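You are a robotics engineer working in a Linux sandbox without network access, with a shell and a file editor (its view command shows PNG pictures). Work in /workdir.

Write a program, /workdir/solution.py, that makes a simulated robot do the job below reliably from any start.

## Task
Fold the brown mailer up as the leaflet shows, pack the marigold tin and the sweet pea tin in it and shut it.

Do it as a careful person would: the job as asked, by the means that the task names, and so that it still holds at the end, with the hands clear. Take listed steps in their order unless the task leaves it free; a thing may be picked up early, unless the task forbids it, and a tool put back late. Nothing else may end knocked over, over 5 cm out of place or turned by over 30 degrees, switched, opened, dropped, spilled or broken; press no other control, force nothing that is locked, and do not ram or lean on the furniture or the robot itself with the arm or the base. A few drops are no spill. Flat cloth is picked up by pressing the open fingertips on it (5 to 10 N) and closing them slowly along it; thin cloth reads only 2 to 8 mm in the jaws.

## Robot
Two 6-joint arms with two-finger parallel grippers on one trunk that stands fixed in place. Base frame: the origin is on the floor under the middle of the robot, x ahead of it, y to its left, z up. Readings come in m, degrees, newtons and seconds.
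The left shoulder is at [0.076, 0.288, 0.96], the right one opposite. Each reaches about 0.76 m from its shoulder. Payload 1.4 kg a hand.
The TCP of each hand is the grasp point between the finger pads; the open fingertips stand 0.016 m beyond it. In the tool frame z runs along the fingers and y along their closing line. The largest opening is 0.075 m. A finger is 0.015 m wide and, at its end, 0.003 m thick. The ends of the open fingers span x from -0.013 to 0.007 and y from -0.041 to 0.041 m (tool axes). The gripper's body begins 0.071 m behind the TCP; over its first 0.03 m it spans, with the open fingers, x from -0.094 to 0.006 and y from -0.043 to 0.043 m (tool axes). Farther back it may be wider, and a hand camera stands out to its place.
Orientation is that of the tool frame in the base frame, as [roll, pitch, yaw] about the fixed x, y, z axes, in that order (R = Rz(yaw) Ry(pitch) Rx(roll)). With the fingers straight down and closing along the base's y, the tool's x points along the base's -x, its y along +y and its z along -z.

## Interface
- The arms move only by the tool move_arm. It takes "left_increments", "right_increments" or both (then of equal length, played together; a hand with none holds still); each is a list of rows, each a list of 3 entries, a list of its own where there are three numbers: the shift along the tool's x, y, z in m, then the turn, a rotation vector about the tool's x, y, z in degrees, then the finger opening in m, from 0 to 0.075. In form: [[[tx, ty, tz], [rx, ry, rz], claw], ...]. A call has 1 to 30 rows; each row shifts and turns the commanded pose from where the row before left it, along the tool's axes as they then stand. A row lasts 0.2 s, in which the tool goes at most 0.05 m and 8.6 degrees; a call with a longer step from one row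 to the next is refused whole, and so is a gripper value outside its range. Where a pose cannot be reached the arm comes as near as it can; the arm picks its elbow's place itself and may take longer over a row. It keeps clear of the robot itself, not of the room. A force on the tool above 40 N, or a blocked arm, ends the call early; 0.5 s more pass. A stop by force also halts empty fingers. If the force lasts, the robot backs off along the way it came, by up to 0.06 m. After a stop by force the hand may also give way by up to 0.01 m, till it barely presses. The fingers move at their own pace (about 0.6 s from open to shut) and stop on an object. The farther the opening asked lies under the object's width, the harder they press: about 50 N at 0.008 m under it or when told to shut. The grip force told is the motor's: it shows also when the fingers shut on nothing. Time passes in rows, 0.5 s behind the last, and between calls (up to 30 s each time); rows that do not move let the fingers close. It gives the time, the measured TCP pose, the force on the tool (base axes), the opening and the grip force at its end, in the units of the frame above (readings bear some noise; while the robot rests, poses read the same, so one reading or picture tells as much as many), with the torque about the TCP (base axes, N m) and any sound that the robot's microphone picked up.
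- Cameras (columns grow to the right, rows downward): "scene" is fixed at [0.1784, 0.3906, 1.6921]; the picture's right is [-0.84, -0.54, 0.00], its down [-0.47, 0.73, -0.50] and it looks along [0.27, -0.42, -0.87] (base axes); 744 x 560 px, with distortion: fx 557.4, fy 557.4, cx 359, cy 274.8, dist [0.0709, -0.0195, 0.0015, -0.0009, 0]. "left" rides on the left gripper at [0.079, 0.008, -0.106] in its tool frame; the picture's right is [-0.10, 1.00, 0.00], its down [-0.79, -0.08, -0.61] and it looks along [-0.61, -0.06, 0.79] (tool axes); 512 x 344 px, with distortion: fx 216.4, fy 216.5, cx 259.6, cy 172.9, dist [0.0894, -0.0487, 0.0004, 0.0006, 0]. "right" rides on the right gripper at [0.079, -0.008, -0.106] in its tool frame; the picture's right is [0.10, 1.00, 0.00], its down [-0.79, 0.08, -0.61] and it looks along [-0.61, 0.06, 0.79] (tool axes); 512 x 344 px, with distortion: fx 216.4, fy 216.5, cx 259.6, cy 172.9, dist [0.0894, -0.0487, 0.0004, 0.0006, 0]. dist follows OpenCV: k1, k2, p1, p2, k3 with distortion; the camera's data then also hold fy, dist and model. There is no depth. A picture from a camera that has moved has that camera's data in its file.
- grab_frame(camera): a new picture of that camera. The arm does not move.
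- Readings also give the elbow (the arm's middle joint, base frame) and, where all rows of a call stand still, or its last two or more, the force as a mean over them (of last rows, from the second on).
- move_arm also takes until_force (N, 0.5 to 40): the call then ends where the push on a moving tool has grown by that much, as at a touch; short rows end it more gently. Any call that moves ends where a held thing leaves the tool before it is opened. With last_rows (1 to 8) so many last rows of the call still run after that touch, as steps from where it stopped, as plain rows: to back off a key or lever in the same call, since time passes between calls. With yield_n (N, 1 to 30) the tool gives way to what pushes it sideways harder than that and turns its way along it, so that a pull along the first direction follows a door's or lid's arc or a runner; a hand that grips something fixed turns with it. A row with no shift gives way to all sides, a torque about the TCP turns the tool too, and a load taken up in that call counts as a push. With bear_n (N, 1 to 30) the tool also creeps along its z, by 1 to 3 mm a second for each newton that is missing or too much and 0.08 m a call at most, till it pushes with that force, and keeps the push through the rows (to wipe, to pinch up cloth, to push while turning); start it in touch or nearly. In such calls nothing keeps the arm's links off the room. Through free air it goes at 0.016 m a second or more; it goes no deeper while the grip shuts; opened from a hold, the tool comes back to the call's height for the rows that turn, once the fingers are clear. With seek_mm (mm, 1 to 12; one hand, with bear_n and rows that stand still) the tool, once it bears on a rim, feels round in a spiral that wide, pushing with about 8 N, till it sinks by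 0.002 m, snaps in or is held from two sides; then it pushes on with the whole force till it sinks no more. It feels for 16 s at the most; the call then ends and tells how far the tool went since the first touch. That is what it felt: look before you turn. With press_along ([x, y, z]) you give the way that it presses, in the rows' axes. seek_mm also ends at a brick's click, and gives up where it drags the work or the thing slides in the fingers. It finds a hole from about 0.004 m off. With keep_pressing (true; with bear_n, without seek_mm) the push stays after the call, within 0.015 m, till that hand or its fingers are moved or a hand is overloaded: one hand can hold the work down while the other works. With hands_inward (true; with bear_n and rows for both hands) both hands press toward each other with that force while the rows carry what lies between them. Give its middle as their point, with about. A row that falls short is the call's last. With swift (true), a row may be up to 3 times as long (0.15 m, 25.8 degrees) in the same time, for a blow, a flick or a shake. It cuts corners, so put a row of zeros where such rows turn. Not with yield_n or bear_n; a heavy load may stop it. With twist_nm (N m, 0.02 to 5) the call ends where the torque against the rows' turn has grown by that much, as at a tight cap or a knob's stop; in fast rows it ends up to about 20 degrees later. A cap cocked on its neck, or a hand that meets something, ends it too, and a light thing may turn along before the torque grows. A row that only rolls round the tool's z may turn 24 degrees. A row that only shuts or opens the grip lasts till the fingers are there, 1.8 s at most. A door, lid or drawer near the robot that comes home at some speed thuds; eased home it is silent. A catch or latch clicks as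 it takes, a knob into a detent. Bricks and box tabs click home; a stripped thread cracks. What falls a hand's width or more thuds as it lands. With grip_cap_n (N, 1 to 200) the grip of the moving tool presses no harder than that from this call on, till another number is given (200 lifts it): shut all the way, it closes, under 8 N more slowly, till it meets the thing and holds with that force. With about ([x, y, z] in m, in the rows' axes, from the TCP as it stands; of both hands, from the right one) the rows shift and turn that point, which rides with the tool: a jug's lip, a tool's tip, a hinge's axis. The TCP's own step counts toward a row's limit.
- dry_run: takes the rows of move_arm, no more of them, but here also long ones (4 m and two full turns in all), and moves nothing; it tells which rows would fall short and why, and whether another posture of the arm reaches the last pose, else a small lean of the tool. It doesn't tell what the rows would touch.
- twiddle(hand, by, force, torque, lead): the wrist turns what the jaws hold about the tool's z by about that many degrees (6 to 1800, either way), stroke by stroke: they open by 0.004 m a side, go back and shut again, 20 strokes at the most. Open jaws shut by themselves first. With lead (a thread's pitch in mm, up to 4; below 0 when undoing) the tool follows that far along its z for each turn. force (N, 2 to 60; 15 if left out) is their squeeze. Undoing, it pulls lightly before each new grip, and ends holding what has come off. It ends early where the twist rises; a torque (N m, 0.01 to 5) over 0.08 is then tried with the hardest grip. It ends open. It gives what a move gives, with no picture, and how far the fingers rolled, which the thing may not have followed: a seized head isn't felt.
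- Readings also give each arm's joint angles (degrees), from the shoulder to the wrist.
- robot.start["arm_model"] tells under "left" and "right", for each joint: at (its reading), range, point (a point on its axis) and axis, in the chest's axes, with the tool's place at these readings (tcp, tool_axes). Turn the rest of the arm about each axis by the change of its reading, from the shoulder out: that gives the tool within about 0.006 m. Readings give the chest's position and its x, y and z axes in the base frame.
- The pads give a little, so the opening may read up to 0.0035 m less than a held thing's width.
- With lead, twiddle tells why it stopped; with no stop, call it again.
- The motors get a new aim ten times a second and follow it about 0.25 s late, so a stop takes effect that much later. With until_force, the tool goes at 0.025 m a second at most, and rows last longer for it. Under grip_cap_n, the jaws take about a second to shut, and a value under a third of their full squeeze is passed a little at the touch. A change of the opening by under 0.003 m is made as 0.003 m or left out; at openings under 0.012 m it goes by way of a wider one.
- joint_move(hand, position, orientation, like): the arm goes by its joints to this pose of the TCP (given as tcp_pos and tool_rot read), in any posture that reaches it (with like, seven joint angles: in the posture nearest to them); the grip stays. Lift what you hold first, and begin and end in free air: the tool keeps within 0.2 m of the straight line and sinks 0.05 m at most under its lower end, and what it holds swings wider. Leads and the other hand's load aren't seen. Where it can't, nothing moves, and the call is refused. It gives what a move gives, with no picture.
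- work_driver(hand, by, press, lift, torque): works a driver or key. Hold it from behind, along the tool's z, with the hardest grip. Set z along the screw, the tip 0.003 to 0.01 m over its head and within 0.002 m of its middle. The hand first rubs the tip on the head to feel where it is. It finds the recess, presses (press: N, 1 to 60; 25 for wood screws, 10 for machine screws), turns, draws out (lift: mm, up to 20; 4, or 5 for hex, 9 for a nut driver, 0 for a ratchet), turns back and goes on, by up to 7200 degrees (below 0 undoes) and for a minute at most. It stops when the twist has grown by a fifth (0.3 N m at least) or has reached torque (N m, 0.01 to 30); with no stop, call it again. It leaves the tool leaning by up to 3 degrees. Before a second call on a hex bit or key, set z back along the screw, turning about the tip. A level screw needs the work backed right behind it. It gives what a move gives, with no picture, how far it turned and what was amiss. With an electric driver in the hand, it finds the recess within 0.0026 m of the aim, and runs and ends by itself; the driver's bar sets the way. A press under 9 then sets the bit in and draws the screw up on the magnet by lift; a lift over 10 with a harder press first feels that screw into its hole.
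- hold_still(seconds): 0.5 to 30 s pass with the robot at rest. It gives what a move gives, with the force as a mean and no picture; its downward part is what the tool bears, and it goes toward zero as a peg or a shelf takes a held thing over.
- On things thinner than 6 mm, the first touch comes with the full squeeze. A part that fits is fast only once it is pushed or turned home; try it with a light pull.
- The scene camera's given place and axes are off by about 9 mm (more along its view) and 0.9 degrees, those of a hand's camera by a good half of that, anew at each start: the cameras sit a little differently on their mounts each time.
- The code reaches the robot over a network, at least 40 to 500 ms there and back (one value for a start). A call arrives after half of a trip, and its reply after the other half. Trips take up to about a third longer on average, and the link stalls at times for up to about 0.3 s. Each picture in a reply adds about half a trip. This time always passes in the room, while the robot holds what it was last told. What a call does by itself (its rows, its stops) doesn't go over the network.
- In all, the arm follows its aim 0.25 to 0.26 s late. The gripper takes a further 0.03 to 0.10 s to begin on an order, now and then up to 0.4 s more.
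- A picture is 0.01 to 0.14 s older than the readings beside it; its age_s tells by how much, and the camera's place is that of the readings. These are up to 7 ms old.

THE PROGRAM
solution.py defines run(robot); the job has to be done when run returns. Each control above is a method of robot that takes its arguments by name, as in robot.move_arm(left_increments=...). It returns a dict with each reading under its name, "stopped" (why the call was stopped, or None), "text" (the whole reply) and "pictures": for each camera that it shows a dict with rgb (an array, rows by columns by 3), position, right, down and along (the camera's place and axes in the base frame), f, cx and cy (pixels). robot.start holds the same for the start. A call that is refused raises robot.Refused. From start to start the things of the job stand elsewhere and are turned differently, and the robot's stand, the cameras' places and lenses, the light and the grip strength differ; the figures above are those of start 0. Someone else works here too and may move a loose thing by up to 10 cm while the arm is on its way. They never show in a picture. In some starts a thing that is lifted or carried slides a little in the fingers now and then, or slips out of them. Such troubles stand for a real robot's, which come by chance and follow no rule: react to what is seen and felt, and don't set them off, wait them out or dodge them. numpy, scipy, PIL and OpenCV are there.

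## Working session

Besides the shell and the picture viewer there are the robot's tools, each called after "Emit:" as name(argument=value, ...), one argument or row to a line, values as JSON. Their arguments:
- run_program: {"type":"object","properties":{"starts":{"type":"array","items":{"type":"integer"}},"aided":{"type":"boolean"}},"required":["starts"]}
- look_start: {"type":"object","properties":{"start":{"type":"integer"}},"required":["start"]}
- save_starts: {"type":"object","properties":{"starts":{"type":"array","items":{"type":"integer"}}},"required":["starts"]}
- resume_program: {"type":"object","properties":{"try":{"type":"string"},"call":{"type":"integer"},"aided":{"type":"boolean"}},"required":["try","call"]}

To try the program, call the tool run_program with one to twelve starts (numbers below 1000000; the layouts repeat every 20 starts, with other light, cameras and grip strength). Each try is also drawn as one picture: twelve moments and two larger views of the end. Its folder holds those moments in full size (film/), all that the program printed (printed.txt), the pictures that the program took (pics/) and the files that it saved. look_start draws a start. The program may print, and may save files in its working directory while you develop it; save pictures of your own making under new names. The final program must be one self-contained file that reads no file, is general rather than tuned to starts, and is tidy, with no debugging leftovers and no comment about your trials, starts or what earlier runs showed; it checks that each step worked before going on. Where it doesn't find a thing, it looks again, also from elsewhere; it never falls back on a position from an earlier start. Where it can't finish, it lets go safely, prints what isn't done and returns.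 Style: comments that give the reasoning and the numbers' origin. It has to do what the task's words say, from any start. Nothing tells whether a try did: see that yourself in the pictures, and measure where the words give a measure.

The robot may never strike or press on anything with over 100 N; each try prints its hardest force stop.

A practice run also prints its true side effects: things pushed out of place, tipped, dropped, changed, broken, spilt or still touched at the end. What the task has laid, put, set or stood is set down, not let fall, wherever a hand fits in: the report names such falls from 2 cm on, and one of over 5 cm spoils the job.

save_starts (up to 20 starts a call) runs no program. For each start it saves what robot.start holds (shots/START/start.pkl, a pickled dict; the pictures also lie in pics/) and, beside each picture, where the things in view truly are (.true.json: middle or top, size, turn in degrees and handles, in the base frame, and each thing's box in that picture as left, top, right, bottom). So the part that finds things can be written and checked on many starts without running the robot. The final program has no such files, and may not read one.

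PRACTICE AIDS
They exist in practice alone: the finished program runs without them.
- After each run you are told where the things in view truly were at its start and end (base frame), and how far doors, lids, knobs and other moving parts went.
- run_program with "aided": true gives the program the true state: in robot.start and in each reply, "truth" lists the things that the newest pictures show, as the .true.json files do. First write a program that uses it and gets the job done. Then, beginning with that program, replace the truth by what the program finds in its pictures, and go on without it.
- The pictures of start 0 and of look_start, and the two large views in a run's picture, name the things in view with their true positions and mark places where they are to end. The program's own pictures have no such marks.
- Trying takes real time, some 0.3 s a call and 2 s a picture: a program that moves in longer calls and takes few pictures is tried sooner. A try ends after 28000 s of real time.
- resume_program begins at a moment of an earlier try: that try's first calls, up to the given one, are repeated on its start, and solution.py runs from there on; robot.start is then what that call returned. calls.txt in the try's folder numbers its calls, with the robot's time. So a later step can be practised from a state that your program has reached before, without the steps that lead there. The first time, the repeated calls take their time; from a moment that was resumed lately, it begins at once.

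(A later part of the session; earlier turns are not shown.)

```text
truly, parts that move: brown mailer front wall turns from 90 (shut) to 0 (open) degrees: 0 at the start, 0 to 37.5 on the way, 10.9 at the end; brown mailer left front ear turns from 90 (shut) to 0 (open) degrees: -0 at the start, -0 to -0 on the way, 0 at the end; brown mailer left outer wall turns from 90 (shut) to 0 (open) degrees: -0 at the start, -0 to 0.1 on the way, 0 at the end; brown mailer back wall turns from 90 (shut) to 0 (open) degrees: -0 at the start, -0.3 to 163.9 on the way, 97.3 at the end; brown mailer right front ear turns from 90 (shut) to 0 (open) degrees: -0 at the start, -0.6 to 0.1 on the way, 0.1 at the end; brown mailer right outer wall turns from 90 (shut) to 0 (open) degrees: -0 at the start, -0.1 to 1.2 on the way, 1.2 at the end; brown mailer left wall top turns from 90 (shut) to 0 (open) degrees: 0 at the start, -0.4 to 0.6 on the way, -0 at the end; brown mailer right wall top turns from 90 (shut) to 0 (open) degrees: 0 at the start, 0 to 13.2 on the way, 1.5 at the end
STOP the pictures do not show how the box stands 303 calls, cpu 209 again: {} help 0

start 46: the program ran to its end; ended at 2907 s after 1058 calls; force stops 0; side effects: none; picture: runs/088_start46/film.png
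truly, at the start (base frame, m): brown mailer middle [0.439, 0.224, 0.741], turned -109.0 degrees; marigold tin middle [0.475, -0.135, 0.764], turned -60.0 degrees; brown mailer inside top [0.443, 0.222, 0.742], turned -109.0 degrees; sweet pea tin middle [0.551, -0.083, 0.764], turned -51.0 degrees; brown mailer front wall middle [0.364, 0.25, 0.741], turned to 0.0 degrees (shut 90.0, open 0.0); brown mailer right front ear middle [0.33, 0.149, 0.741], turned to -0.0 degrees (shut 90.0, open 0.0); brown mailer right outer wall middle [0.402, 0.118, 0.741], turned to -0.0 degrees (shut 90.0, open 0.0); brown mailer left front ear middle [0.401, 0.35, 0.741], turned to -0.0 degrees (shut 90.0, open 0.0); brown mailer right wall top middle [0.393, 0.091, 0.741], turned to 0.0 degrees (shut 90.0, open 0.0); brown mailer right inner wall middle [0.384, 0.065, 0.741], turned to 0.0 degrees (shut 90.0, open 0.0); brown mailer left outer wall middle [0.476, 0.329, 0.741], turned to -0.0 degrees (shut 90.0, open 0.0); brown mailer back wall middle [0.514, 0.197, 0.741], turned to -0.0 degrees (shut 90.0, open 0.0); brown mailer left wall top middle [0.485, 0.356, 0.741], turned to 0.0 degrees (shut 90.0, open 0.0); brown mailer right back ear middle [0.478, 0.097, 0.741], turned to 0.0 degrees (shut 90.0, open 0.0); brown mailer left inner wall middle [0.495, 0.382, 0.741], turned to 0.0 degrees (shut 90.0, open 0.0); brown mailer left back ear middle [0.548, 0.299, 0.741], turned to 0.0 degrees (shut 90.0, open 0.0)
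truly, at the end (base frame, m): 
truly, parts that move: brown mailer front wall turns from 90 (shut) to 0 (open) degrees: 0 at the start, 0 to 160.4 on the way, 89.5 at the end; brown mailer right front ear turns from 90 (shut) to 0 (open) degrees: -0 at the start, -63.6 to 162.5 on the way, 89.5 at the end; brown mailer right outer wall turns from 90 (shut) to 0 (open) degrees: -0 at the start, -0.4 to 90.5 on the way, 89.5 at the end; brown mailer left front ear turns from 90 (shut) to 0 (open) degrees: -0 at the start, -63.6 to 162.1 on the way, 89.5 at the end; brown mailer right wall top turns from 90 (shut) to 0 (open) degrees: 0 at the start, 0 to 103.1 on the way, 88.1 at the end; brown mailer right inner wall turns from 90 (shut) to 0 (open) degrees: 0 at the start, -0.6 to 96.8 on the way, 91.9 at the end; brown mailer left outer wall turns from 90 (shut) to 0 (open) degrees: -0 at the start, -0.1 to 90.5 on the way, 89.5 at the end; brown mailer back wall turns from 90 (shut) to 0 (open) degrees: -0 at the start, -0 to 160.7 on the way, 90.9 at the end
DONE 1058 calls, cpu 328 again: {'prif': 2, 'pff': 2, 'ptf': 2} help 0

start 47: the program ran to its end; ended at 2447 s after 927 calls; force stops 0; side effects: none; picture: runs/088_start47/film.png
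truly, at the start (base frame, m): brown mailer middle [0.374, 0.243, 0.741], turned -101.0 degrees; marigold tin middle [0.401, -0.098, 0.764], turned -158.0 degrees; brown mailer inside top [0.378, 0.242, 0.742], turned -101.0 degrees; sweet pea tin middle [0.442, -0.181, 0.764], turned -150.0 degrees; brown mailer front wall middle [0.296, 0.258, 0.741], turned to 0.0 degrees (shut 90.0, open 0.0); brown mailer right outer wall middle [0.352, 0.133, 0.741], turned to -0.0 degrees (shut 90.0, open 0.0); brown mailer right front ear middle [0.276, 0.153, 0.741], turned to -0.0 degrees (shut 90.0, open 0.0); brown mailer right wall top middle [0.346, 0.105, 0.741], turned to 0.0 degrees (shut 90.0, open 0.0); brown mailer back wall middle [0.452, 0.227, 0.741], turned to -0.0 degrees (shut 90.0, open 0.0); brown mailer right back ear middle [0.429, 0.123, 0.741], turned to 0.0 degrees (shut 90.0, open 0.0); brown mailer right inner wall middle [0.341, 0.078, 0.741], turned to 0.0 degrees (shut 90.0, open 0.0); brown mailer left outer wall middle [0.395, 0.352, 0.741], turned to -0.0 degrees (shut 90.0, open 0.0); brown mailer left front ear middle [0.318, 0.362, 0.741], turned to -0.0 degrees (shut 90.0, open 0.0); brown mailer left back ear middle [0.471, 0.332, 0.741], turned to 0.0 degrees (shut 90.0, open 0.0); brown mailer left wall top middle [0.401, 0.38, 0.741], turned to 0.0 degrees (shut 90.0, open 0.0); brown mailer lid middle [0.528, 0.212, 0.741], turned to -0.0 degrees (shut 90.0, open 0.0)
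truly, at the end (base frame, m): brown mailer left wall top middle [0.331, 0.146, 0.793], turned to 88.3 degrees (shut 90.0, open 0.0); brown mailer left outer wall middle [0.33, 0.148, 0.767], turned to 89.5 degrees (shut 90.0, open 0.0); brown mailer left lid wing middle [0.332, 0.137, 0.772], turned to 97.3 degrees (shut 90.0, open 0.0); seed tin board middle [0.421, -0.139, 0.745], turned -154.0 degrees
truly, parts that move: brown mailer front wall turns from 90 (shut) to 0 (open) degrees: 0 at the start, 0 to 163 on the way, 89.1 at the end; brown mailer right outer wall turns from 90 (shut) to 0 (open) degrees: -0 at the start, -0.1 to 90.5 on the way, 89.5 at the end; brown mailer right front ear turns from 90 (shut) to 0 (open) degrees: -0 at the start, -73.4 to 162.6 on the way, 89.5 at the end; brown mailer right wall top turns from 90 (shut) to 0 (open) degrees: 0 at the start, -0.4 to 103.1 on the way, 87.8 at the end; brown mailer back wall turns from 90 (shut) to 0 (open) degrees: -0 at the start, -0.1 to 162.9 on the way, 91.3 at the end; brown mailer right back ear turns from 90 (shut) to 0 (open) degrees: 0 at the start, -73 to 165.7 on the way, 89.5 at the end; brown mailer right inner wall turns from 90 (shut) to 0 (open) degrees: 0 at the start, -0.4 to 96 on the way, 92.2 at the end; brown mailer left outer wall turns from 90 (shut) to 0 (open) degrees: -0 at the start, -0.1 to 90.5 on the way, 89.5 at the end
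DONE 927 calls, cpu 297 again: {'plif': 2, 'sbw': 2} help 0

start 50: the program ran to its end; ended at 2838 s after 1042 calls; force stops 0; side effects: none; picture: runs/088_start50/film.png
truly, at the start (base frame, m): brown mailer middle [0.247, 0.114, 0.741], turned -80.0 degrees; marigold tin middle [0.261, -0.211, 0.764], turned -71.0 degrees; brown mailer inside top [0.251, 0.115, 0.742], turned -80.0 degrees; sweet pea tin middle [0.346, -0.175, 0.764], turned -63.0 degrees; brown mailer back wall middle [0.326, 0.127, 0.741], turned to -0.0 degrees (shut 90.0, open 0.0); brown mailer right back ear middle [0.342, 0.022, 0.741], turned to 0.0 degrees (shut 90.0, open 0.0); brown mailer lid middle [0.403, 0.14, 0.741], turned to -0.0 degrees (shut 90.0, open 0.0); brown mailer right outer wall middle [0.266, 0.004, 0.741], turned to -0.0 degrees (shut 90.0, open 0.0); seed tin board middle [0.303, -0.193, 0.745], turned -67.0 degrees; brown mailer right lid wing middle [0.421, 0.045, 0.741], turned to 0.0 degrees (shut 90.0, open 0.0); brown mailer left back ear middle [0.306, 0.232, 0.741], turned to 0.0 degrees (shut 90.0, open 0.0); brown mailer right inner wall middle [0.275, -0.052, 0.741], turned to 0.0 degrees (shut 90.0, open 0.0); brown mailer right wall top middle [0.271, -0.024, 0.741], turned to 0.0 degrees (shut 90.0, open 0.0); brown mailer front wall middle [0.169, 0.101, 0.741], turned to 0.0 degrees (shut 90.0, open 0.0); brown mailer left outer wall middle [0.228, 0.224, 0.741], turned to -0.0 degrees (shut 90.0, open 0.0); brown mailer left lid wing middle [0.389, 0.236, 0.741], turned to 0.0 degrees (shut 90.0, open 0.0)
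truly, at the end (base frame, m): brown mailer middle [0.413, 0.121, 0.741], turned -59.0 degrees; marigold tin middle [0.261, -0.211, 0.764], turned -71.0 degrees; brown mailer inside top [0.417, 0.123, 0.742], turned -59.0 degrees; sweet pea tin middle [0.346, -0.175, 0.764], turned -63.0 degrees; brown mailer left lid wing middle [0.419, 0.237, 0.847], turned to 0.2 degrees (shut 90.0, open 0.0); new plum jam jar middle [0.53, 0.78, 0.896], turned -10.0 degrees; brown mailer left wall top middle [0.371, 0.194, 0.793], turned to 88.0 degrees (shut 90.0, open 0.0); yellow t-shirt middle [0.61, -0.406, 0.768], its own corners (two of the hem, then the upper outer ends) [[0.547, -0.388, 0.742], [0.575, -0.475, 0.742], [0.606, -0.502, 0.741], [0.566, -0.324, 0.741]], the middle of its top edge [0.71, -0.427, 0.742], 20% lying open; brown mailer left outer wall middle [0.369, 0.195, 0.767], turned to 89.5 degrees (shut 90.0, open 0.0); brown mailer left inner wall middle [0.372, 0.191, 0.768], turned to 91.6 degrees (shut 90.0, open 0.0); seed tin board middle [0.303, -0.193, 0.745], turned -67.0 degrees; brown mailer tuck flap middle [0.474, 0.157, 0.919], turned to 12.9 degrees (shut 90.0, open 0.0); new apple sauce jar middle [0.63, 0.78, 0.896], turned -10.0 degrees; brown mailer lid middle [0.468, 0.154, 0.845], turned to -7.2 degrees (shut 90.0, open 0.0)
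truly, parts that move: brown mailer back wall turns from 90 (shut) to 0 (open) degrees: -0 at the start, -0 to 159.8 on the way, 87.9 at the end; brown mailer right back ear turns from 90 (shut) to 0 (open) degrees: 0 at the start, -63.3 to 159.5 on the way, 84.5 at the end; brown mailer lid turns from 90 (shut) to 0 (open) degrees: -0 at the start, -21.9 to 15.9 on the way, -7.2 at the end; brown mailer right outer wall turns from 90 (shut) to 0 (open) degrees: -0 at the start, -0.1 to 8 on the way, 8 at the end; brown mailer right lid wing turns from 90 (shut) to 0 (open) degrees: 0 at the start, 0 to 0.4 on the way, 0.3 at the end; brown mailer left back ear turns from 90 (shut) to 0 (open) degrees: 0 at the start, -63.3 to 170.1 on the way, 89.4 at the end; brown mailer right inner wall turns from 90 (shut) to 0 (open) degrees: 0 at the start, -0.2 to 37.8 on the way, 20.3 at the end; brown mailer right wall top turns from 90 (shut) to 0 (open) degrees: 0 at the start, -1.2 to 5.7 on the way, 5.7 at the end
STOP 8 attempts to raise the right flap have failed 1042 calls, cpu 350 again: {'plif': 2, 'sbw': 3, 'rrf': 8} help 0

start 53: the program ran to its end; ended at 2717 s after 991 calls; force stops 1, the hardest at 40 N; side effects: none; picture: runs/088_start53/film.png
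truly, at the start (base frame, m): brown mailer middle [0.329, 0.071, 0.741], turned -116.0 degrees; marigold tin middle [0.344, -0.22, 0.764], turned -47.0 degrees; brown mailer inside top [0.332, 0.069, 0.742], turned -116.0 degrees; sweet pea tin middle [0.407, -0.153, 0.766], turned -39.0 degrees; seed tin board middle [0.375, -0.187, 0.747], turned -43.0 degrees; brown mailer front wall middle [0.258, 0.106, 0.741], turned to 0.0 degrees (shut 90.0, open 0.0); brown mailer right front ear middle [0.212, 0.009, 0.741], turned to -0.0 degrees (shut 90.0, open 0.0); brown mailer right back ear middle [0.351, -0.059, 0.741], turned to 0.0 degrees (shut 90.0, open 0.0); brown mailer right lid wing middle [0.429, -0.087, 0.741], turned to -0.2 degrees (shut 90.0, open 0.0); brown mailer right inner wall middle [0.254, -0.08, 0.741], turned to -0.0 degrees (shut 90.0, open 0.0); brown mailer right outer wall middle [0.279, -0.03, 0.741], turned to -0.0 degrees (shut 90.0, open 0.0); brown mailer right wall top middle [0.267, -0.055, 0.741], turned to -0.0 degrees (shut 90.0, open 0.0); brown mailer left front ear middle [0.306, 0.201, 0.741], turned to 0.0 degrees (shut 90.0, open 0.0); brown mailer back wall middle [0.4, 0.035, 0.741], turned to 0.0 degrees (shut 90.0, open 0.0); brown mailer left outer wall middle [0.378, 0.171, 0.741], turned to 0.0 degrees (shut 90.0, open 0.0); brown mailer left wall top middle [0.391, 0.197, 0.741], turned to 0.0 degrees (shut 90.0, open 0.0)
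truly, at the end (base frame, m): brown mailer left wall top middle [0.349, 0.171, 0.793], turned to 88.4 degrees (shut 90.0, open 0.0); brown mailer left outer wall middle [0.348, 0.173, 0.767], turned to 89.5 degrees (shut 90.0, open 0.0); brown mailer left lid wing middle [0.35, 0.162, 0.772], turned to 97.1 degrees (shut 90.0, open 0.0); seed tin board middle [0.389, -0.191, 0.745], turned -53.0 degrees
truly, parts that move: brown mailer front wall turns from 90 (shut) to 0 (open) degrees: 0 at the start, 0 to 163.1 on the way, 89.2 at the end; brown mailer right front ear turns from 90 (shut) to 0 (open) degrees: -0 at the start, -73.4 to 165.4 on the way, 89.5 at the end; brown mailer right back ear turns from 90 (shut) to 0 (open) degrees: 0 at the start, -71.9 to 162.5 on the way, 89.5 at the end; brown mailer right lid wing turns from 90 (shut) to 0 (open) degrees: -0.2 at the start, -0.2 to 172 on the way, 96.9 at the end; brown mailer right inner wall turns from 90 (shut) to 0 (open) degrees: -0 at the start, -0.5 to 107.7 on the way, 92 at the end; brown mailer right outer wall turns from 90 (shut) to 0 (open) degrees: -0 at the start, -0.1 to 90.5 on the way, 89.5 at the end; brown mailer right wall top turns from 90 (shut) to 0 (open) degrees: -0 at the start, -0 to 101.1 on the way, 88 at the end; brown mailer left front ear turns from 90 (shut) to 0 (open) degrees: 0 at the start, -73.4 to 171 on the way, 89.5 at the end
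DONE 991 calls, cpu 361 again: {'prif': 2, 'sbw': 2, 'rrfi': 2} help 0

start 56: the program ran to its end; ended at 2830 s after 1105 calls; force stops 0; side effects: none; picture: runs/088_start56/film.png
truly, at the start (base frame, m): brown mailer middle [0.371, 0.232, 0.741], turned -61.0 degrees; marigold tin middle [0.487, -0.13, 0.764], turned 95.0 degrees; brown mailer inside top [0.374, 0.233, 0.742], turned -61.0 degrees; sweet pea tin middle [0.397, -0.144, 0.764], turned 103.0 degrees; brown mailer back wall middle [0.44, 0.27, 0.741], turned to -0.0 degrees (shut 90.0, open 0.0); brown mailer left outer wall middle [0.316, 0.33, 0.741], turned to -0.0 degrees (shut 90.0, open 0.0); brown mailer front wall middle [0.301, 0.193, 0.741], turned to 0.0 degrees (shut 90.0, open 0.0); brown mailer left back ear middle [0.387, 0.363, 0.741], turned to 0.0 degrees (shut 90.0, open 0.0); brown mailer left wall top middle [0.303, 0.354, 0.741], turned to 0.0 degrees (shut 90.0, open 0.0); brown mailer left front ear middle [0.251, 0.287, 0.741], turned to -0.0 degrees (shut 90.0, open 0.0); brown mailer left inner wall middle [0.289, 0.379, 0.741], turned to 0.0 degrees (shut 90.0, open 0.0); brown mailer right outer wall middle [0.425, 0.133, 0.741], turned to -0.0 degrees (shut 90.0, open 0.0); brown mailer lid middle [0.509, 0.308, 0.741], turned to -0.0 degrees (shut 90.0, open 0.0); brown mailer right back ear middle [0.49, 0.176, 0.741], turned to 0.0 degrees (shut 90.0, open 0.0); brown mailer right front ear middle [0.354, 0.1, 0.741], turned to -0.0 degrees (shut 90.0, open 0.0); brown mailer left lid wing middle [0.464, 0.393, 0.741], turned to 0.0 degrees (shut 90.0, open 0.0)
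truly, at the end (base frame, m): seed tin board middle [0.442, -0.137, 0.745], turned 99.0 degrees
truly, parts that move: brown mailer back wall turns from 90 (shut) to 0 (open) degrees: -0 at the start, -0 to 162.5 on the way, 90.8 at the end; brown mailer left outer wall turns from 90 (shut) to 0 (open) degrees: -0 at the start, -0.1 to 90.5 on the way, 89.5 at the end; brown mailer front wall turns from 90 (shut) to 0 (open) degrees: 0 at the start, 0 to 159.2 on the way, 89.6 at the end; brown mailer left back ear turns from 90 (shut) to 0 (open) degrees: 0 at the start, -72.6 to 165.2 on the way, 89.5 at the end; brown mailer left wall top turns from 90 (shut) to 0 (open) degrees: 0 at the start, 0 to 102.5 on the way, 88.3 at the end; brown mailer left front ear turns from 90 (shut) to 0 (open) degrees: -0 at the start, -60.5 to 166 on the way, 89.5 at the end; brown mailer left inner wall turns from 90 (shut) to 0 (open) degrees: 0 at the start, -0.5 to 99 on the way, 91.2 at the end; brown mailer right outer wall turns from 90 (shut) to 0 (open) degrees: -0 at the start, -0 to 90.5 on the way, 89.5 at the end
DONE 1105 calls, cpu 383 again: {'plif': 2, 'pff': 2, 'ptf': 3, 'rrf': 2, 'flw': 3} help 0

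start 59: the program ran to its end; ended at 1014 s after 343 calls; force stops 0; side effects: none; picture: runs/088_start59/film.png
truly, at the start (base frame, m): brown mailer middle [0.475, 0.219, 0.741], turned -94.0 degrees; marigold tin middle [0.554, -0.193, 0.764], turned -7.0 degrees; brown mailer inside top [0.479, 0.218, 0.742], turned -94.0 degrees; sweet pea tin middle [0.559, -0.102, 0.764], turned 1.0 degrees; brown mailer left front ear middle [0.405, 0.331, 0.741], turned to -0.0 degrees (shut 90.0, open 0.0); brown mailer left inner wall middle [0.488, 0.386, 0.741], turned to 0.0 degrees (shut 90.0, open 0.0); brown mailer left wall top middle [0.485, 0.358, 0.741], turned to 0.0 degrees (shut 90.0, open 0.0); brown mailer left outer wall middle [0.483, 0.33, 0.741], turned to -0.0 degrees (shut 90.0, open 0.0); brown mailer front wall middle [0.396, 0.225, 0.741], turned to 0.0 degrees (shut 90.0, open 0.0); brown mailer left back ear middle [0.561, 0.319, 0.741], turned to 0.0 degrees (shut 90.0, open 0.0); seed tin board middle [0.557, -0.147, 0.745], turned -3.0 degrees
truly, at the end (base frame, m): brown mailer middle [0.545, 0.281, 0.741], turned 151.0 degrees; marigold tin middle [0.554, -0.193, 0.764], turned -7.0 degrees; brown mailer inside top [0.543, 0.278, 0.742], turned 151.0 degrees; sweet pea tin middle [0.559, -0.102, 0.764], turned 1.0 degrees; brown mailer right inner wall middle [0.399, 0.362, 0.747], turned to 12.9 degrees (shut 90.0, open 0.0); brown mailer right wall top middle [0.423, 0.349, 0.741], turned to 0.3 degrees (shut 90.0, open 0.0); brown mailer right front ear middle [0.489, 0.4, 0.746], turned to 0.0 degrees (shut 90.0, open 0.0); brown mailer right outer wall middle [0.447, 0.335, 0.741], turned to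 0.1 degrees (shut 90.0, open 0.0); brown mailer right back ear middle [0.417, 0.27, 0.757], turned to 0.1 degrees (shut 90.0, open 0.0); brown mailer right lid wing middle [0.396, 0.212, 0.812], turned to 0.1 degrees (shut 90.0, open 0.0); brown mailer front wall middle [0.583, 0.35, 0.747], turned to 12.7 degrees (shut 90.0, open 0.0); brown mailer back wall middle [0.51, 0.217, 0.758], turned to 39.5 degrees (shut 90.0, open 0.0); brown mailer lid middle [0.482, 0.166, 0.811], turned to 4.7 degrees (shut 90.0, open 0.0); brown mailer tuck flap middle [0.458, 0.123, 0.867], turned to 15.5 degrees (shut 90.0, open 0.0)
truly, parts that move: brown mailer left front ear turns from 90 (shut) to 0 (open) degrees: -0 at the start, -0 to 0.3 on the way, 0.2 at the end; brown mailer left inner wall turns from 90 (shut) to 0 (open) degrees: 0 at the start, -0.5 to 35.2 on the way, 11.7 at the end; brown mailer left wall top turns from 90 (shut) to 0 (open) degrees: 0 at the start, -0.4 to 0.7 on the way, -0.1 at the end; brown mailer left outer wall turns from 90 (shut) to 0 (open) degrees: -0 at the start, -0.1 to 0.2 on the way, 0.1 at the end; brown mailer front wall turns from 90 (shut) to 0 (open) degrees: 0 at the start, 0 to 37.2 on the way, 12.7 at the end; brown mailer left back ear turns from 90 (shut) to 0 (open) degrees: 0 at the start, 0 to 0.1 on the way, 0.1 at the end; brown mailer back wall turns from 90 (shut) to 0 (open) degrees: -0 at the start, -0.1 to 90 on the way, 39.5 at the end; brown mailer right front ear turns from 90 (shut) to 0 (open) degrees: -0 at the start, -0 to -0 on the way, 0 at the end
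STOP 8 attempts to raise the back wall have failed 343 calls, cpu 247 again: {'prif': 2, 'rbw': 8} help 0
```

```bash
cd /workdir; for s in 41 45 59 43; do echo "== $s"; cat runs/088_start$s/story.txt | cut -c1-420; done
```

```text
== 41

survey 81 204,175,-75 edge 124 l 739,182,-18 mt 241,-79,0 spt 336,-83,0 b 287,-81,92 scene 4
81 plif ;to 250,240,-135 ;l 24 ;2 0.95 | slid21 ;l 6 ;4 0.93 li=8 |
126 prif ;to 325,270,0 ;l 0 ;7 0.95 | ;to 325,270,0 ;l 0 ;! the right arm stopped: row 15 (row 15: the arm would meet the robot's body;short by 0.003 m and 1.0 degrees) ['arrange', 'bring_to_hand', 'slide_toward'] ;9 0.95 | slid26
162 prif ;to 325,270,0 ;l 24 ;12 0.94 | slid31 ;l 0 ;14 0.95 ri=7 |
202 pff ;to 325,240,-15 ;l 0 ;17 0.95 | slid32 ;l 12 ;19 0.94 f=13 |
242 ptf ;l 0 ;21 0.95 t=14 |
264 rbw ;to 325,360,-180 ;l 0 ;! the arms stopped: row 13 (row 13: the arm would meet the robot's body;short by 0.008 m and 1.0 degrees) ['arrange', 'bring_to_hand', 'slide_toward'] ;24 0.91 | d46,45,31
STOP no hand can get a view
== 45

survey 83 334,162,-86 edge 214 l 874,35,18 mt 466,-184,0 spt 411,-109,0 b 438,-148,-142 scene 4
83 plif ;l 6 ;1 0.96 li=14 |
108 prif ;l 0 ;3 0.96 ri=8 |
130 pff ;to 325,90,0 ;l 12 ;6 0.96 | slid39 ;l 6 ;8 0.96 f=14 |
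172 ptf ;l 0 ;10 0.95 t=15 |
196 rbw ;to 325,90,0 ;l 0 ;13 0.94 | slid37 ;l 10 ;16 0.82 b=94 lbe=-40 rbe=-40 |
248 rfw ;to 450,150,-45 ;l 20~5 ;18 0.84 | ;to 450,150,-45 ;l 10~5 ;20 0.86 | ;r 10~12 ;aim 21 0.02/94 0 ;! the box is not where it was ['begin', 'begin', 'aim_at_box'] ;22 0.13** b=97 l=5 t=23 lbe=-36 rbe=-34 | l-5 t-7 d24,-106,17
STOP the pictures do not show how the box stands
== 59

survey 77 462,232,-92 edge 342 l 977,211,0 mt 546,-180,0 spt 551,-88,0 b 546,-138,179 scene 4
77 plif ;l 0 ;1 0.94 li=12 |
103 prif ;l 6 ;3 0.95 ri=8 |
127 prif ;l 6 ;5 0.95 ri=13 |
151 pff ;to 475,240,165 ;l 24 ;8 0.91 | slid80 ;l 0 ;10 0.85 f=13 |
197 ptf ;to 525,240,150 ;l 0 ;13 0.94 | slid49 ;l 12 ;15 0.93 t=14 |
243 rbw ;to 500,210,150 ;l 0 ;18 0.88 | slid13 ;r 10 ;aim 20 0.92/109 8 ;! the fingertip does not slide down the wall ['raise_wall'] ;21 0.81 b=40 l=5 | l-6 slid60
294 rbw ;to 500,210,150 ;to 500,210,150 ;to 500,210,150 ;! no hand can slide the box ['arrange', 'bring_to_hand', 'slide_toward'] ;22 0.83 |
301 rbw ;to 500,210,150 ;to 500,210,150 ;to 500,210,150 ;! no hand can slide the box ['arrange', 'bring_to_hand', 'slide_toward'] ;23 0.82 |
308 rbw ;to 500,210,150 ;to 500,210,150 ;to 500,210,150 ;! no hand can slide the box ['arrange', 'bring_to_hand', 'slide_toward'] ;24 0.83 |
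315 rbw ;to 500,210,150 ;to 500,210,150 ;to 500,210,150 ;! no hand can slide the box ['arrange', 'bring_to_hand', 'slide_toward'] ;25 0.82 |
322 rbw ;to 500,210,150 ;to 500,210,150 ;to 500,210,150 ;! no hand can slide the box ['arrange', 'bring_to_hand', 'slide_toward'] ;26 0.82 |
329 rbw ;to 500,210,150 ;to 500,210,150 ;to 500,210,150 ;! no hand can slide the box ['arrange', 'bring_to_hand', 'slide_toward'] ;27 0.83 |
336 rbw ;to 500,210,150 ;to 500,210,150 ;to 500,210,150 ;! no hand can slide the box ['arrange', 'bring_to_hand', 'slide_toward'] ;28 0.81 |
STOP 8 attempts to raise the back wall have failed
== 43

survey 76 390,165,-120 edge 255 l 887,256,16 mt 414,-227,0 spt 490,-181,0 b 452,-212,125 scene 4
76 plif ;l 0 ;1 0.93 li=13 |
103 prif ;l 12 ;3 0.93 ri=8 |
125 prif ;l 12 ;5 0.93 ri=14 |
148 pff ;l 12 ;7 0.93 f=15 |
172 ptf ;to 400,90,15 ;l 24 ;10 0.93 | slid66 ;l 0 ;12 0.90 t=15 |
218 rbw ;to 375,120,15 ;l 0 ;15 0.89 | slid29 ;l 10 ;18 0.85 b=88 lbe=-36 rbe=-36 |
271 rfw ;r 10 ;21 0.88 f=91 lfe=-38 rfe=-38 |
300 flbei ;to 350,60,-90 ;l 0 ;23 0.86 | ;l 0 ;26 0.84 b=83 lbe=87 |
338 flfei ;to 375,60,-135 ;l 0 ;28 0.84 | ;l 0 ;31 0.83 f=79 lfe=86 |
381 frbei ;to 325,60,-90 ;l 0 ;33 0.85 f=90 rbe=-29 | ;to 325,60,-90 ;l 0 ;35 0.85 | ;r 0 ;38 0.87 b=68 rbe=81 |
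438 frfei ;to 325,90,90 ;l 0 ;40 0.87 | ;to 325,90,90 ;l 0 ;42 0.86 | ;to 325,90,90 ;l 0 ;44 0.84 | ;l 0 ;47 0.85 f=77 rfe=86 |
509 sbw ;to 375,0,-120 ;l 0 ;49 0.85 f=90 b=71 | ;l 48 ;51 0.83 b=89 |
541 rlf ;to 375,60,-120 ;l 0 ;53 0.85 b=86 | ;l 30 ;56 0.81 lo=46 lt=11 li=17 |
583 sbw ;r 48 ;58 0.84 b=89 | slid24
599 rlfi ;l 24 ;aim 59 0.09/423 0 ;! the box is not where it was ['begin', 'begin', 'aim_at_box'] ;60 0.84* l=4 | slid104
619 rlfi ;to 375,60,-135 ;l 42~5 ;aim 61 0.23/245 0 ;! the box is not where it was ['begin', 'begin', 'aim_at_box'] ;62 0.83 b=78 l=8 |
634 sbw ;! there is no place for the box where the arms can work on it ['arrange', 'bring_to_hand', 'best_place'] ;63 0.83 |
645 sbw ;! there is no place for the box where the arms can work on it ['arrange', 'bring_to_hand', 'best_place'] ;64 0.83 |
656 sbw ;! there is no place for the box where the arms can work on it ['arrange', 'bring_to_hand', 'best_place'] ;65 0.83 |
667 sbw ;! there is no place for the box where the arms can work on it ['arrange', 'bring_to_hand', 'best_place'] ;66 0.83 |
678 sbw ;! there is no place for the box where the arms can work on it ['arrange', 'bring_to_hand', 'best_place'] ;67 0.83 |
689 sbw ;! there is no place for the box where the arms can work on it ['arrange', 'bring_to_hand', 'best_place'] ;68 0.83 |
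STOP 8 attempts to square the back wall have failed
```

```bash
cd /workdir; for s in 42 50 40; do echo "== $s"; cat runs/088_start$s/story.txt | cut -c1-400; done
```

```text
== 42

survey 77 292,260,-85 edge 157 l 796,212,-14 mt 406,-44,0 spt 313,-51,0 b 359,-49,-85 scene 4
77 plif ;l 18 ;1 0.93 li=14 |
103 prif ;l 12 ;3 0.95 |
131 prif ;l 12 ;5 0.95 |
159 prif ;to 325,150,0 ;l 12 ;8 0.94 | slid67 ;l 0 ;10 0.85 ri=5 |
202 prif ;l 0 ;12 0.84 ri=14 |
226 pff ;l 18 ;14 0.93 f=14 |
250 ptf ;l 0 ;16 0.89 t=11 |
271 rbw ;to 350,150,15 ;l 0 ;19 0.93 | slid55 ;l 10 ;22 0.83 b=87 l=-8 lbe=-36 rbe=-36 |
324 rfw ;to 325,240,15 ;l 10 ;24 0.83 b=83 | ;r 10 ;27 0.88 f=91 lfe=-38 rfe=-38 |
368 flbei ;to 350,240,-75 ;l 0 ;29 0.81 | ;l 0 ;32 0.87 lbe=88 |
410 flfei ;to 300,180,-135 ;l 0 ;34 0.75 | ;l 0 ;37 0.80 f=83 lfe=91 |
454 frbei ;to 325,240,-90 ;l 0 ;39 0.79 f=88 rbe=-28 | ;r 5 ;42 0.88 b=67 rbe=82 |
491 frfei ;to 350,240,120 ;l 0 ;44 0.83 | ;l 0 ;47 0.82 f=77 rfe=86 |
532 sbw ;to 350,150,165 ;l 0 ;49 0.83 f=91 | ;l 40 ;51 0.78 b=88 |
563 rlf ;to 325,240,-90 ;l 0 ;53 0.79 | ;l 18 ;56 0.81 b=85 lo=46 lt=11 li=18 |
605 sbw ;to 275,90,-150 ;l 0 ;58 0.75 | lo-6 ;l 40 ;aim 59 0.10/254 0 ;! the box is not where it was ['begin', 'begin', 'aim_at_box'] ;60 0.56** b=89 | b+18 l-18 t-19 lo-10 li+7 lw-21 lbe-18 rw+13 slid109
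657 rlfi ;to 325,240,-105 ;to 300,180,75 ;to 300,150,75 ;! no hand can slide the box ['arrange', 'bring_to_hand', 'slide_toward'] ;61 0.83 |
664 rlfi ;to 325,210,-120 ;to 325,210,-120 ;to 325,180,-135 ;! no hand can slide the box ['arrange', 'bring_to_hand', 'slide_toward'] ;62 0.83 |
671 rlfi ;to 325,210,-120 ;to 325,210,-120 ;to 325,180,-135 ;! no hand can slide the box ['arrange', 'bring_to_hand', 'slide_toward'] ;63 0.84 |
678 rlfi ;to 325,210,-120 ;to 325,210,-120 ;to 325,180,-135 ;! no hand can slide the box ['arrange', 'bring_to_hand', 'slide_toward'] ;64 0.83 |
685 rlfi ;to 325,210,-120 ;to 325,210,-120 ;to 325,180,-135 ;! no hand can slide the box ['arrange', 'bring_to_hand', 'slide_toward'] ;65 0.83 |
692 rlfi ;to 325,210,-120 ;to 325,210,-120 ;to 325,180,-135 ;! no hand can slide the box ['arrange', 'bring_to_hand', 'slide_toward'] ;66 0.83 |
699 rlfi ;to 325,210,-120 ;to 325,210,-120 ;to 325,180,-135 ;! no hand can slide the box ['arrange', 'bring_to_hand', 'slide_toward'] ;67 0.83 |
706 rlfi ;to 325,210,-120 ;to 325,210,-120 ;to 325,180,-135 ;! no hand can slide the box ['arrange', 'bring_to_hand', 'slide_toward'] ;68 0.83 |
STOP 8 attempts to roll the left flap in have failed
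== 50

survey 78 251,114,-80 edge 136 l 766,136,2 mt 259,-216,0 spt 345,-182,0 b 300,-203,114 scene 4
78 plif ;to 375,120,75 ;l 12 ;2 0.94 | slid43 ;to 375,120,75 ;l 12 ;5 0.94 | slid138 ;to 375,120,75 ;l 0 ;8 0.95 | ;l 0 ;10 0.94 li=8 |
164 plif ;l 0 ;12 0.94 li=14 |
188 prif ;l 0 ;14 0.90 ri=13 |
213 pff ;l 0 ;16 0.94 f=12 |
236 ptf ;to 350,120,0 ;l 0 ;19 0.91 ri=18 | slid62 ;to 350,120,0 ;l 0 ;22 0.92 ro=4 | slid43 ;l 6 ;24 0.86 t=16 |
300 rbw ;l 0 ;27 0.78 b=85 l=-7 t=13 lbe=-34 rt=3 rbe=-34 | slid13
333 rfw ;r 10 ;30 0.81 f=89 lfe=-36 rfe=-36 |
357 flbei ;to 400,30,-60 ;l 0 ;32 0.82 lbe=-29 ro=0 | ;to 400,30,-60 ;l 0 ;34 0.86 | ;to 400,30,-60 ;l 0 ;36 0.86 | ;l 10 ;39 0.86 lbe=91 |
430 flfei ;to 325,90,-120 ;l 0 ;41 0.86 b=82 rbe=-30 | ;to 325,90,-120 ;l 0 ;43 0.80 | ;l 0 ;46 0.80 f=83 lfe=86 |
486 frbei ;to 325,120,-90 ;l 0 ;48 0.84 f=89 rbe=-26 | ;r 5 ;51 0.86 b=66 rbe=85 |
527 frfei ;to 325,150,105 ;l 10 ;53 0.85 lfe=74 | ;to 325,150,105 ;l 0 ;55 0.83 | ;l 0 ;58 0.82 f=76 rfe=85 |
584 sbw ;to 425,30,-75 ;l 10 ;60 0.81 f=90 rfe=66 | ;r 48 ;62 0.87 b=86 |
616 rlf ;to 450,0,-75 ;l 0 ;64 0.88 | ;l 18 ;67 0.83 f=82 lo=46 lt=12 li=18 lfe=86 |
654 sbw ;l 40 ;69 0.83 lo=42 |
671 sfw ;l 24 ;71 0.85 f=90 lo=36 |
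686 sbw ;to 425,60,-75 ;l 0 ;73 0.84 b=83 | ;l 48 ;75 0.84 b=86 |
716 rlfi ;l 18 ;[click, click] ;78 0.85 lo=90 lt=88 li=92 lfe=90 |
746 rrf ;r 12 ;81 0.85 rt=-1 ri=14 |
772 rrf ;r 12 ;84 0.84 |
795 rrf ;to 325,210,-60 ;l 0 ;86 0.82 | ;r 18 ;89 0.85 |
836 rrf ;to 375,240,-75 ;l 0 ;91 0.82 | ;r 18 ;94 0.84 |
880 rrf ;to 425,210,-90 ;l 0 ;96 0.79 | ;r 18 ;99 0.83 rfe=69 |
919 rrf ;to 325,300,-75 ;l 0 ;101 0.77 | ;r 18 ;104 0.86 ro=5 rt=4 ri=19 rfe=73 |
960 rrf ;to 425,270,-105 ;l 0 ;106 0.80 | ;r 6 ;109 0.84 |
1001 rrf ;to 425,120,-60 ;l 0 ;111 0.82 | ;r 30 ;114 0.87 |
STOP 8 attempts to raise the right flap have failed
== 40

survey 74 379,121,-60 edge 258 l 879,46,0 mt 533,-297,0 spt 468,-228,0 b 496,-265,-137 scene 4
74 plif ;to 375,180,-75 ;l 0 ;2 0.96 | slid15 ;l 0 ;4 0.96 li=9 |
116 prif ;l 0 ;6 0.96 ri=13 |
137 pff ;l 6 ;8 0.96 f=15 |
159 ptf ;to 375,60,0 ;l 0 ;11 0.93 | slid12 ;l 6 ;13 0.93 t=14 |
203 rbw ;to 375,60,0 ;l 0 ;16 0.91 | slid37 ;to 375,60,0 ;l 0 ;19 0.88 | slid13 ;l 10 ;22 0.83 b=89 lbe=-37 rbe=-37 |
277 rfw ;r 10 ;! there is no free way for the left hand ['begin', 'begin', 'come'] ;23 0.88 |
286 rfw ;r 10 ;! there is no free way for the left hand ['begin', 'begin', 'come'] ;24 0.87 |
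295 rfw ;to 475,120,-60 ;l 20 ;26 0.91 b=86 | ;r 0 ;29 0.88 f=89 lfe=-36 rfe=-36 |
341 flbei ;l 5 ;32 0.90 lbe=88 |
368 flfei ;to 375,150,-105 ;l 0 ;34 0.89 | ;l 0 ;37 0.86 f=83 lfe=88 |
411 frbei ;r 5 ;40 0.87 b=69 rbe=81 |
435 frfei ;to 350,180,105 ;l 0 ;42 0.86 f=89 | ;to 350,180,105 ;l 0 ;44 0.85 | ;l 0 ;47 0.88 f=75 rfe=84 |
490 sbw ;to 375,90,-90 ;l 0~5 ;49 0.85 f=90 b=73 | ;l 48~5 ;51 0.84 b=90 |
522 rlf ;to 375,90,-90 ;l 0 ;53 0.87 | ;l 30 ;! there is no free way for the right hand ['begin', 'begin', 'come'] ;54 0.86 |
544 rlf ;l 30 ;57 0.85 lo=46 lt=18 li=12 |
571 rlfi ;l 24 ;[click, click] ;! the left arm stopped: stopped in row 1 (right hand): the force on the tool passed its limit at 40 N (the readi ['roll_flap', 'let_go', 'play'] ;60 0.82 lo=90 lt=88 li=92 | li-6
604 plsh ;l 0 ;62 0.86 |
622 plsh ;l 0 ;64 0.83 |
642 rrf ;to 375,90,-90 ;l 0 ;66 0.88 | ;r 30 ;69 0.82 ro=46 rt=12 ri=17 rbe=85 |
688 rrfi ;to 400,30,-75 ;l 0 ;71 0.82 | ;r 30 ;[click, click] ;74 0.81 ro=90 rt=88 ri=93 rfe=90 rbe=90 |
739 flw ;to 350,-30,-105 ;l 0~5 ;76 0.79 | ;l 50~5 ;79 0.82 l=4 lw=18 | slid13
784 flw ;to 375,60,90 ;r 10 ;81 0.81 | ;to 375,60,90 ;l 10 ;83 0.80 | ;r 75 ;86 0.80 l=-1 lw=97 |
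845 frw ;to 350,60,75 ;l 0~5 ;88 0.84 | ;l 50~5 ;91 0.82 l=4 li=89 rw=18 |
887 frw ;l 50~5 ;94 0.81 l=-1 rw=96 |
910 bt ;r 40 ;97 0.81 l=-22 t=51 |
937 pmt ;r 0 ;tin 535,-304 ;! the marigold tin has slipped out ['pack'] ;100 0.79 | ;tin None ;tin None ;tin None ;tin None ;tin 553,-146 ;tin None ;tin None ;tin None ;tin None ;tin None
STOP the marigold tin is nowhere to be seen
```

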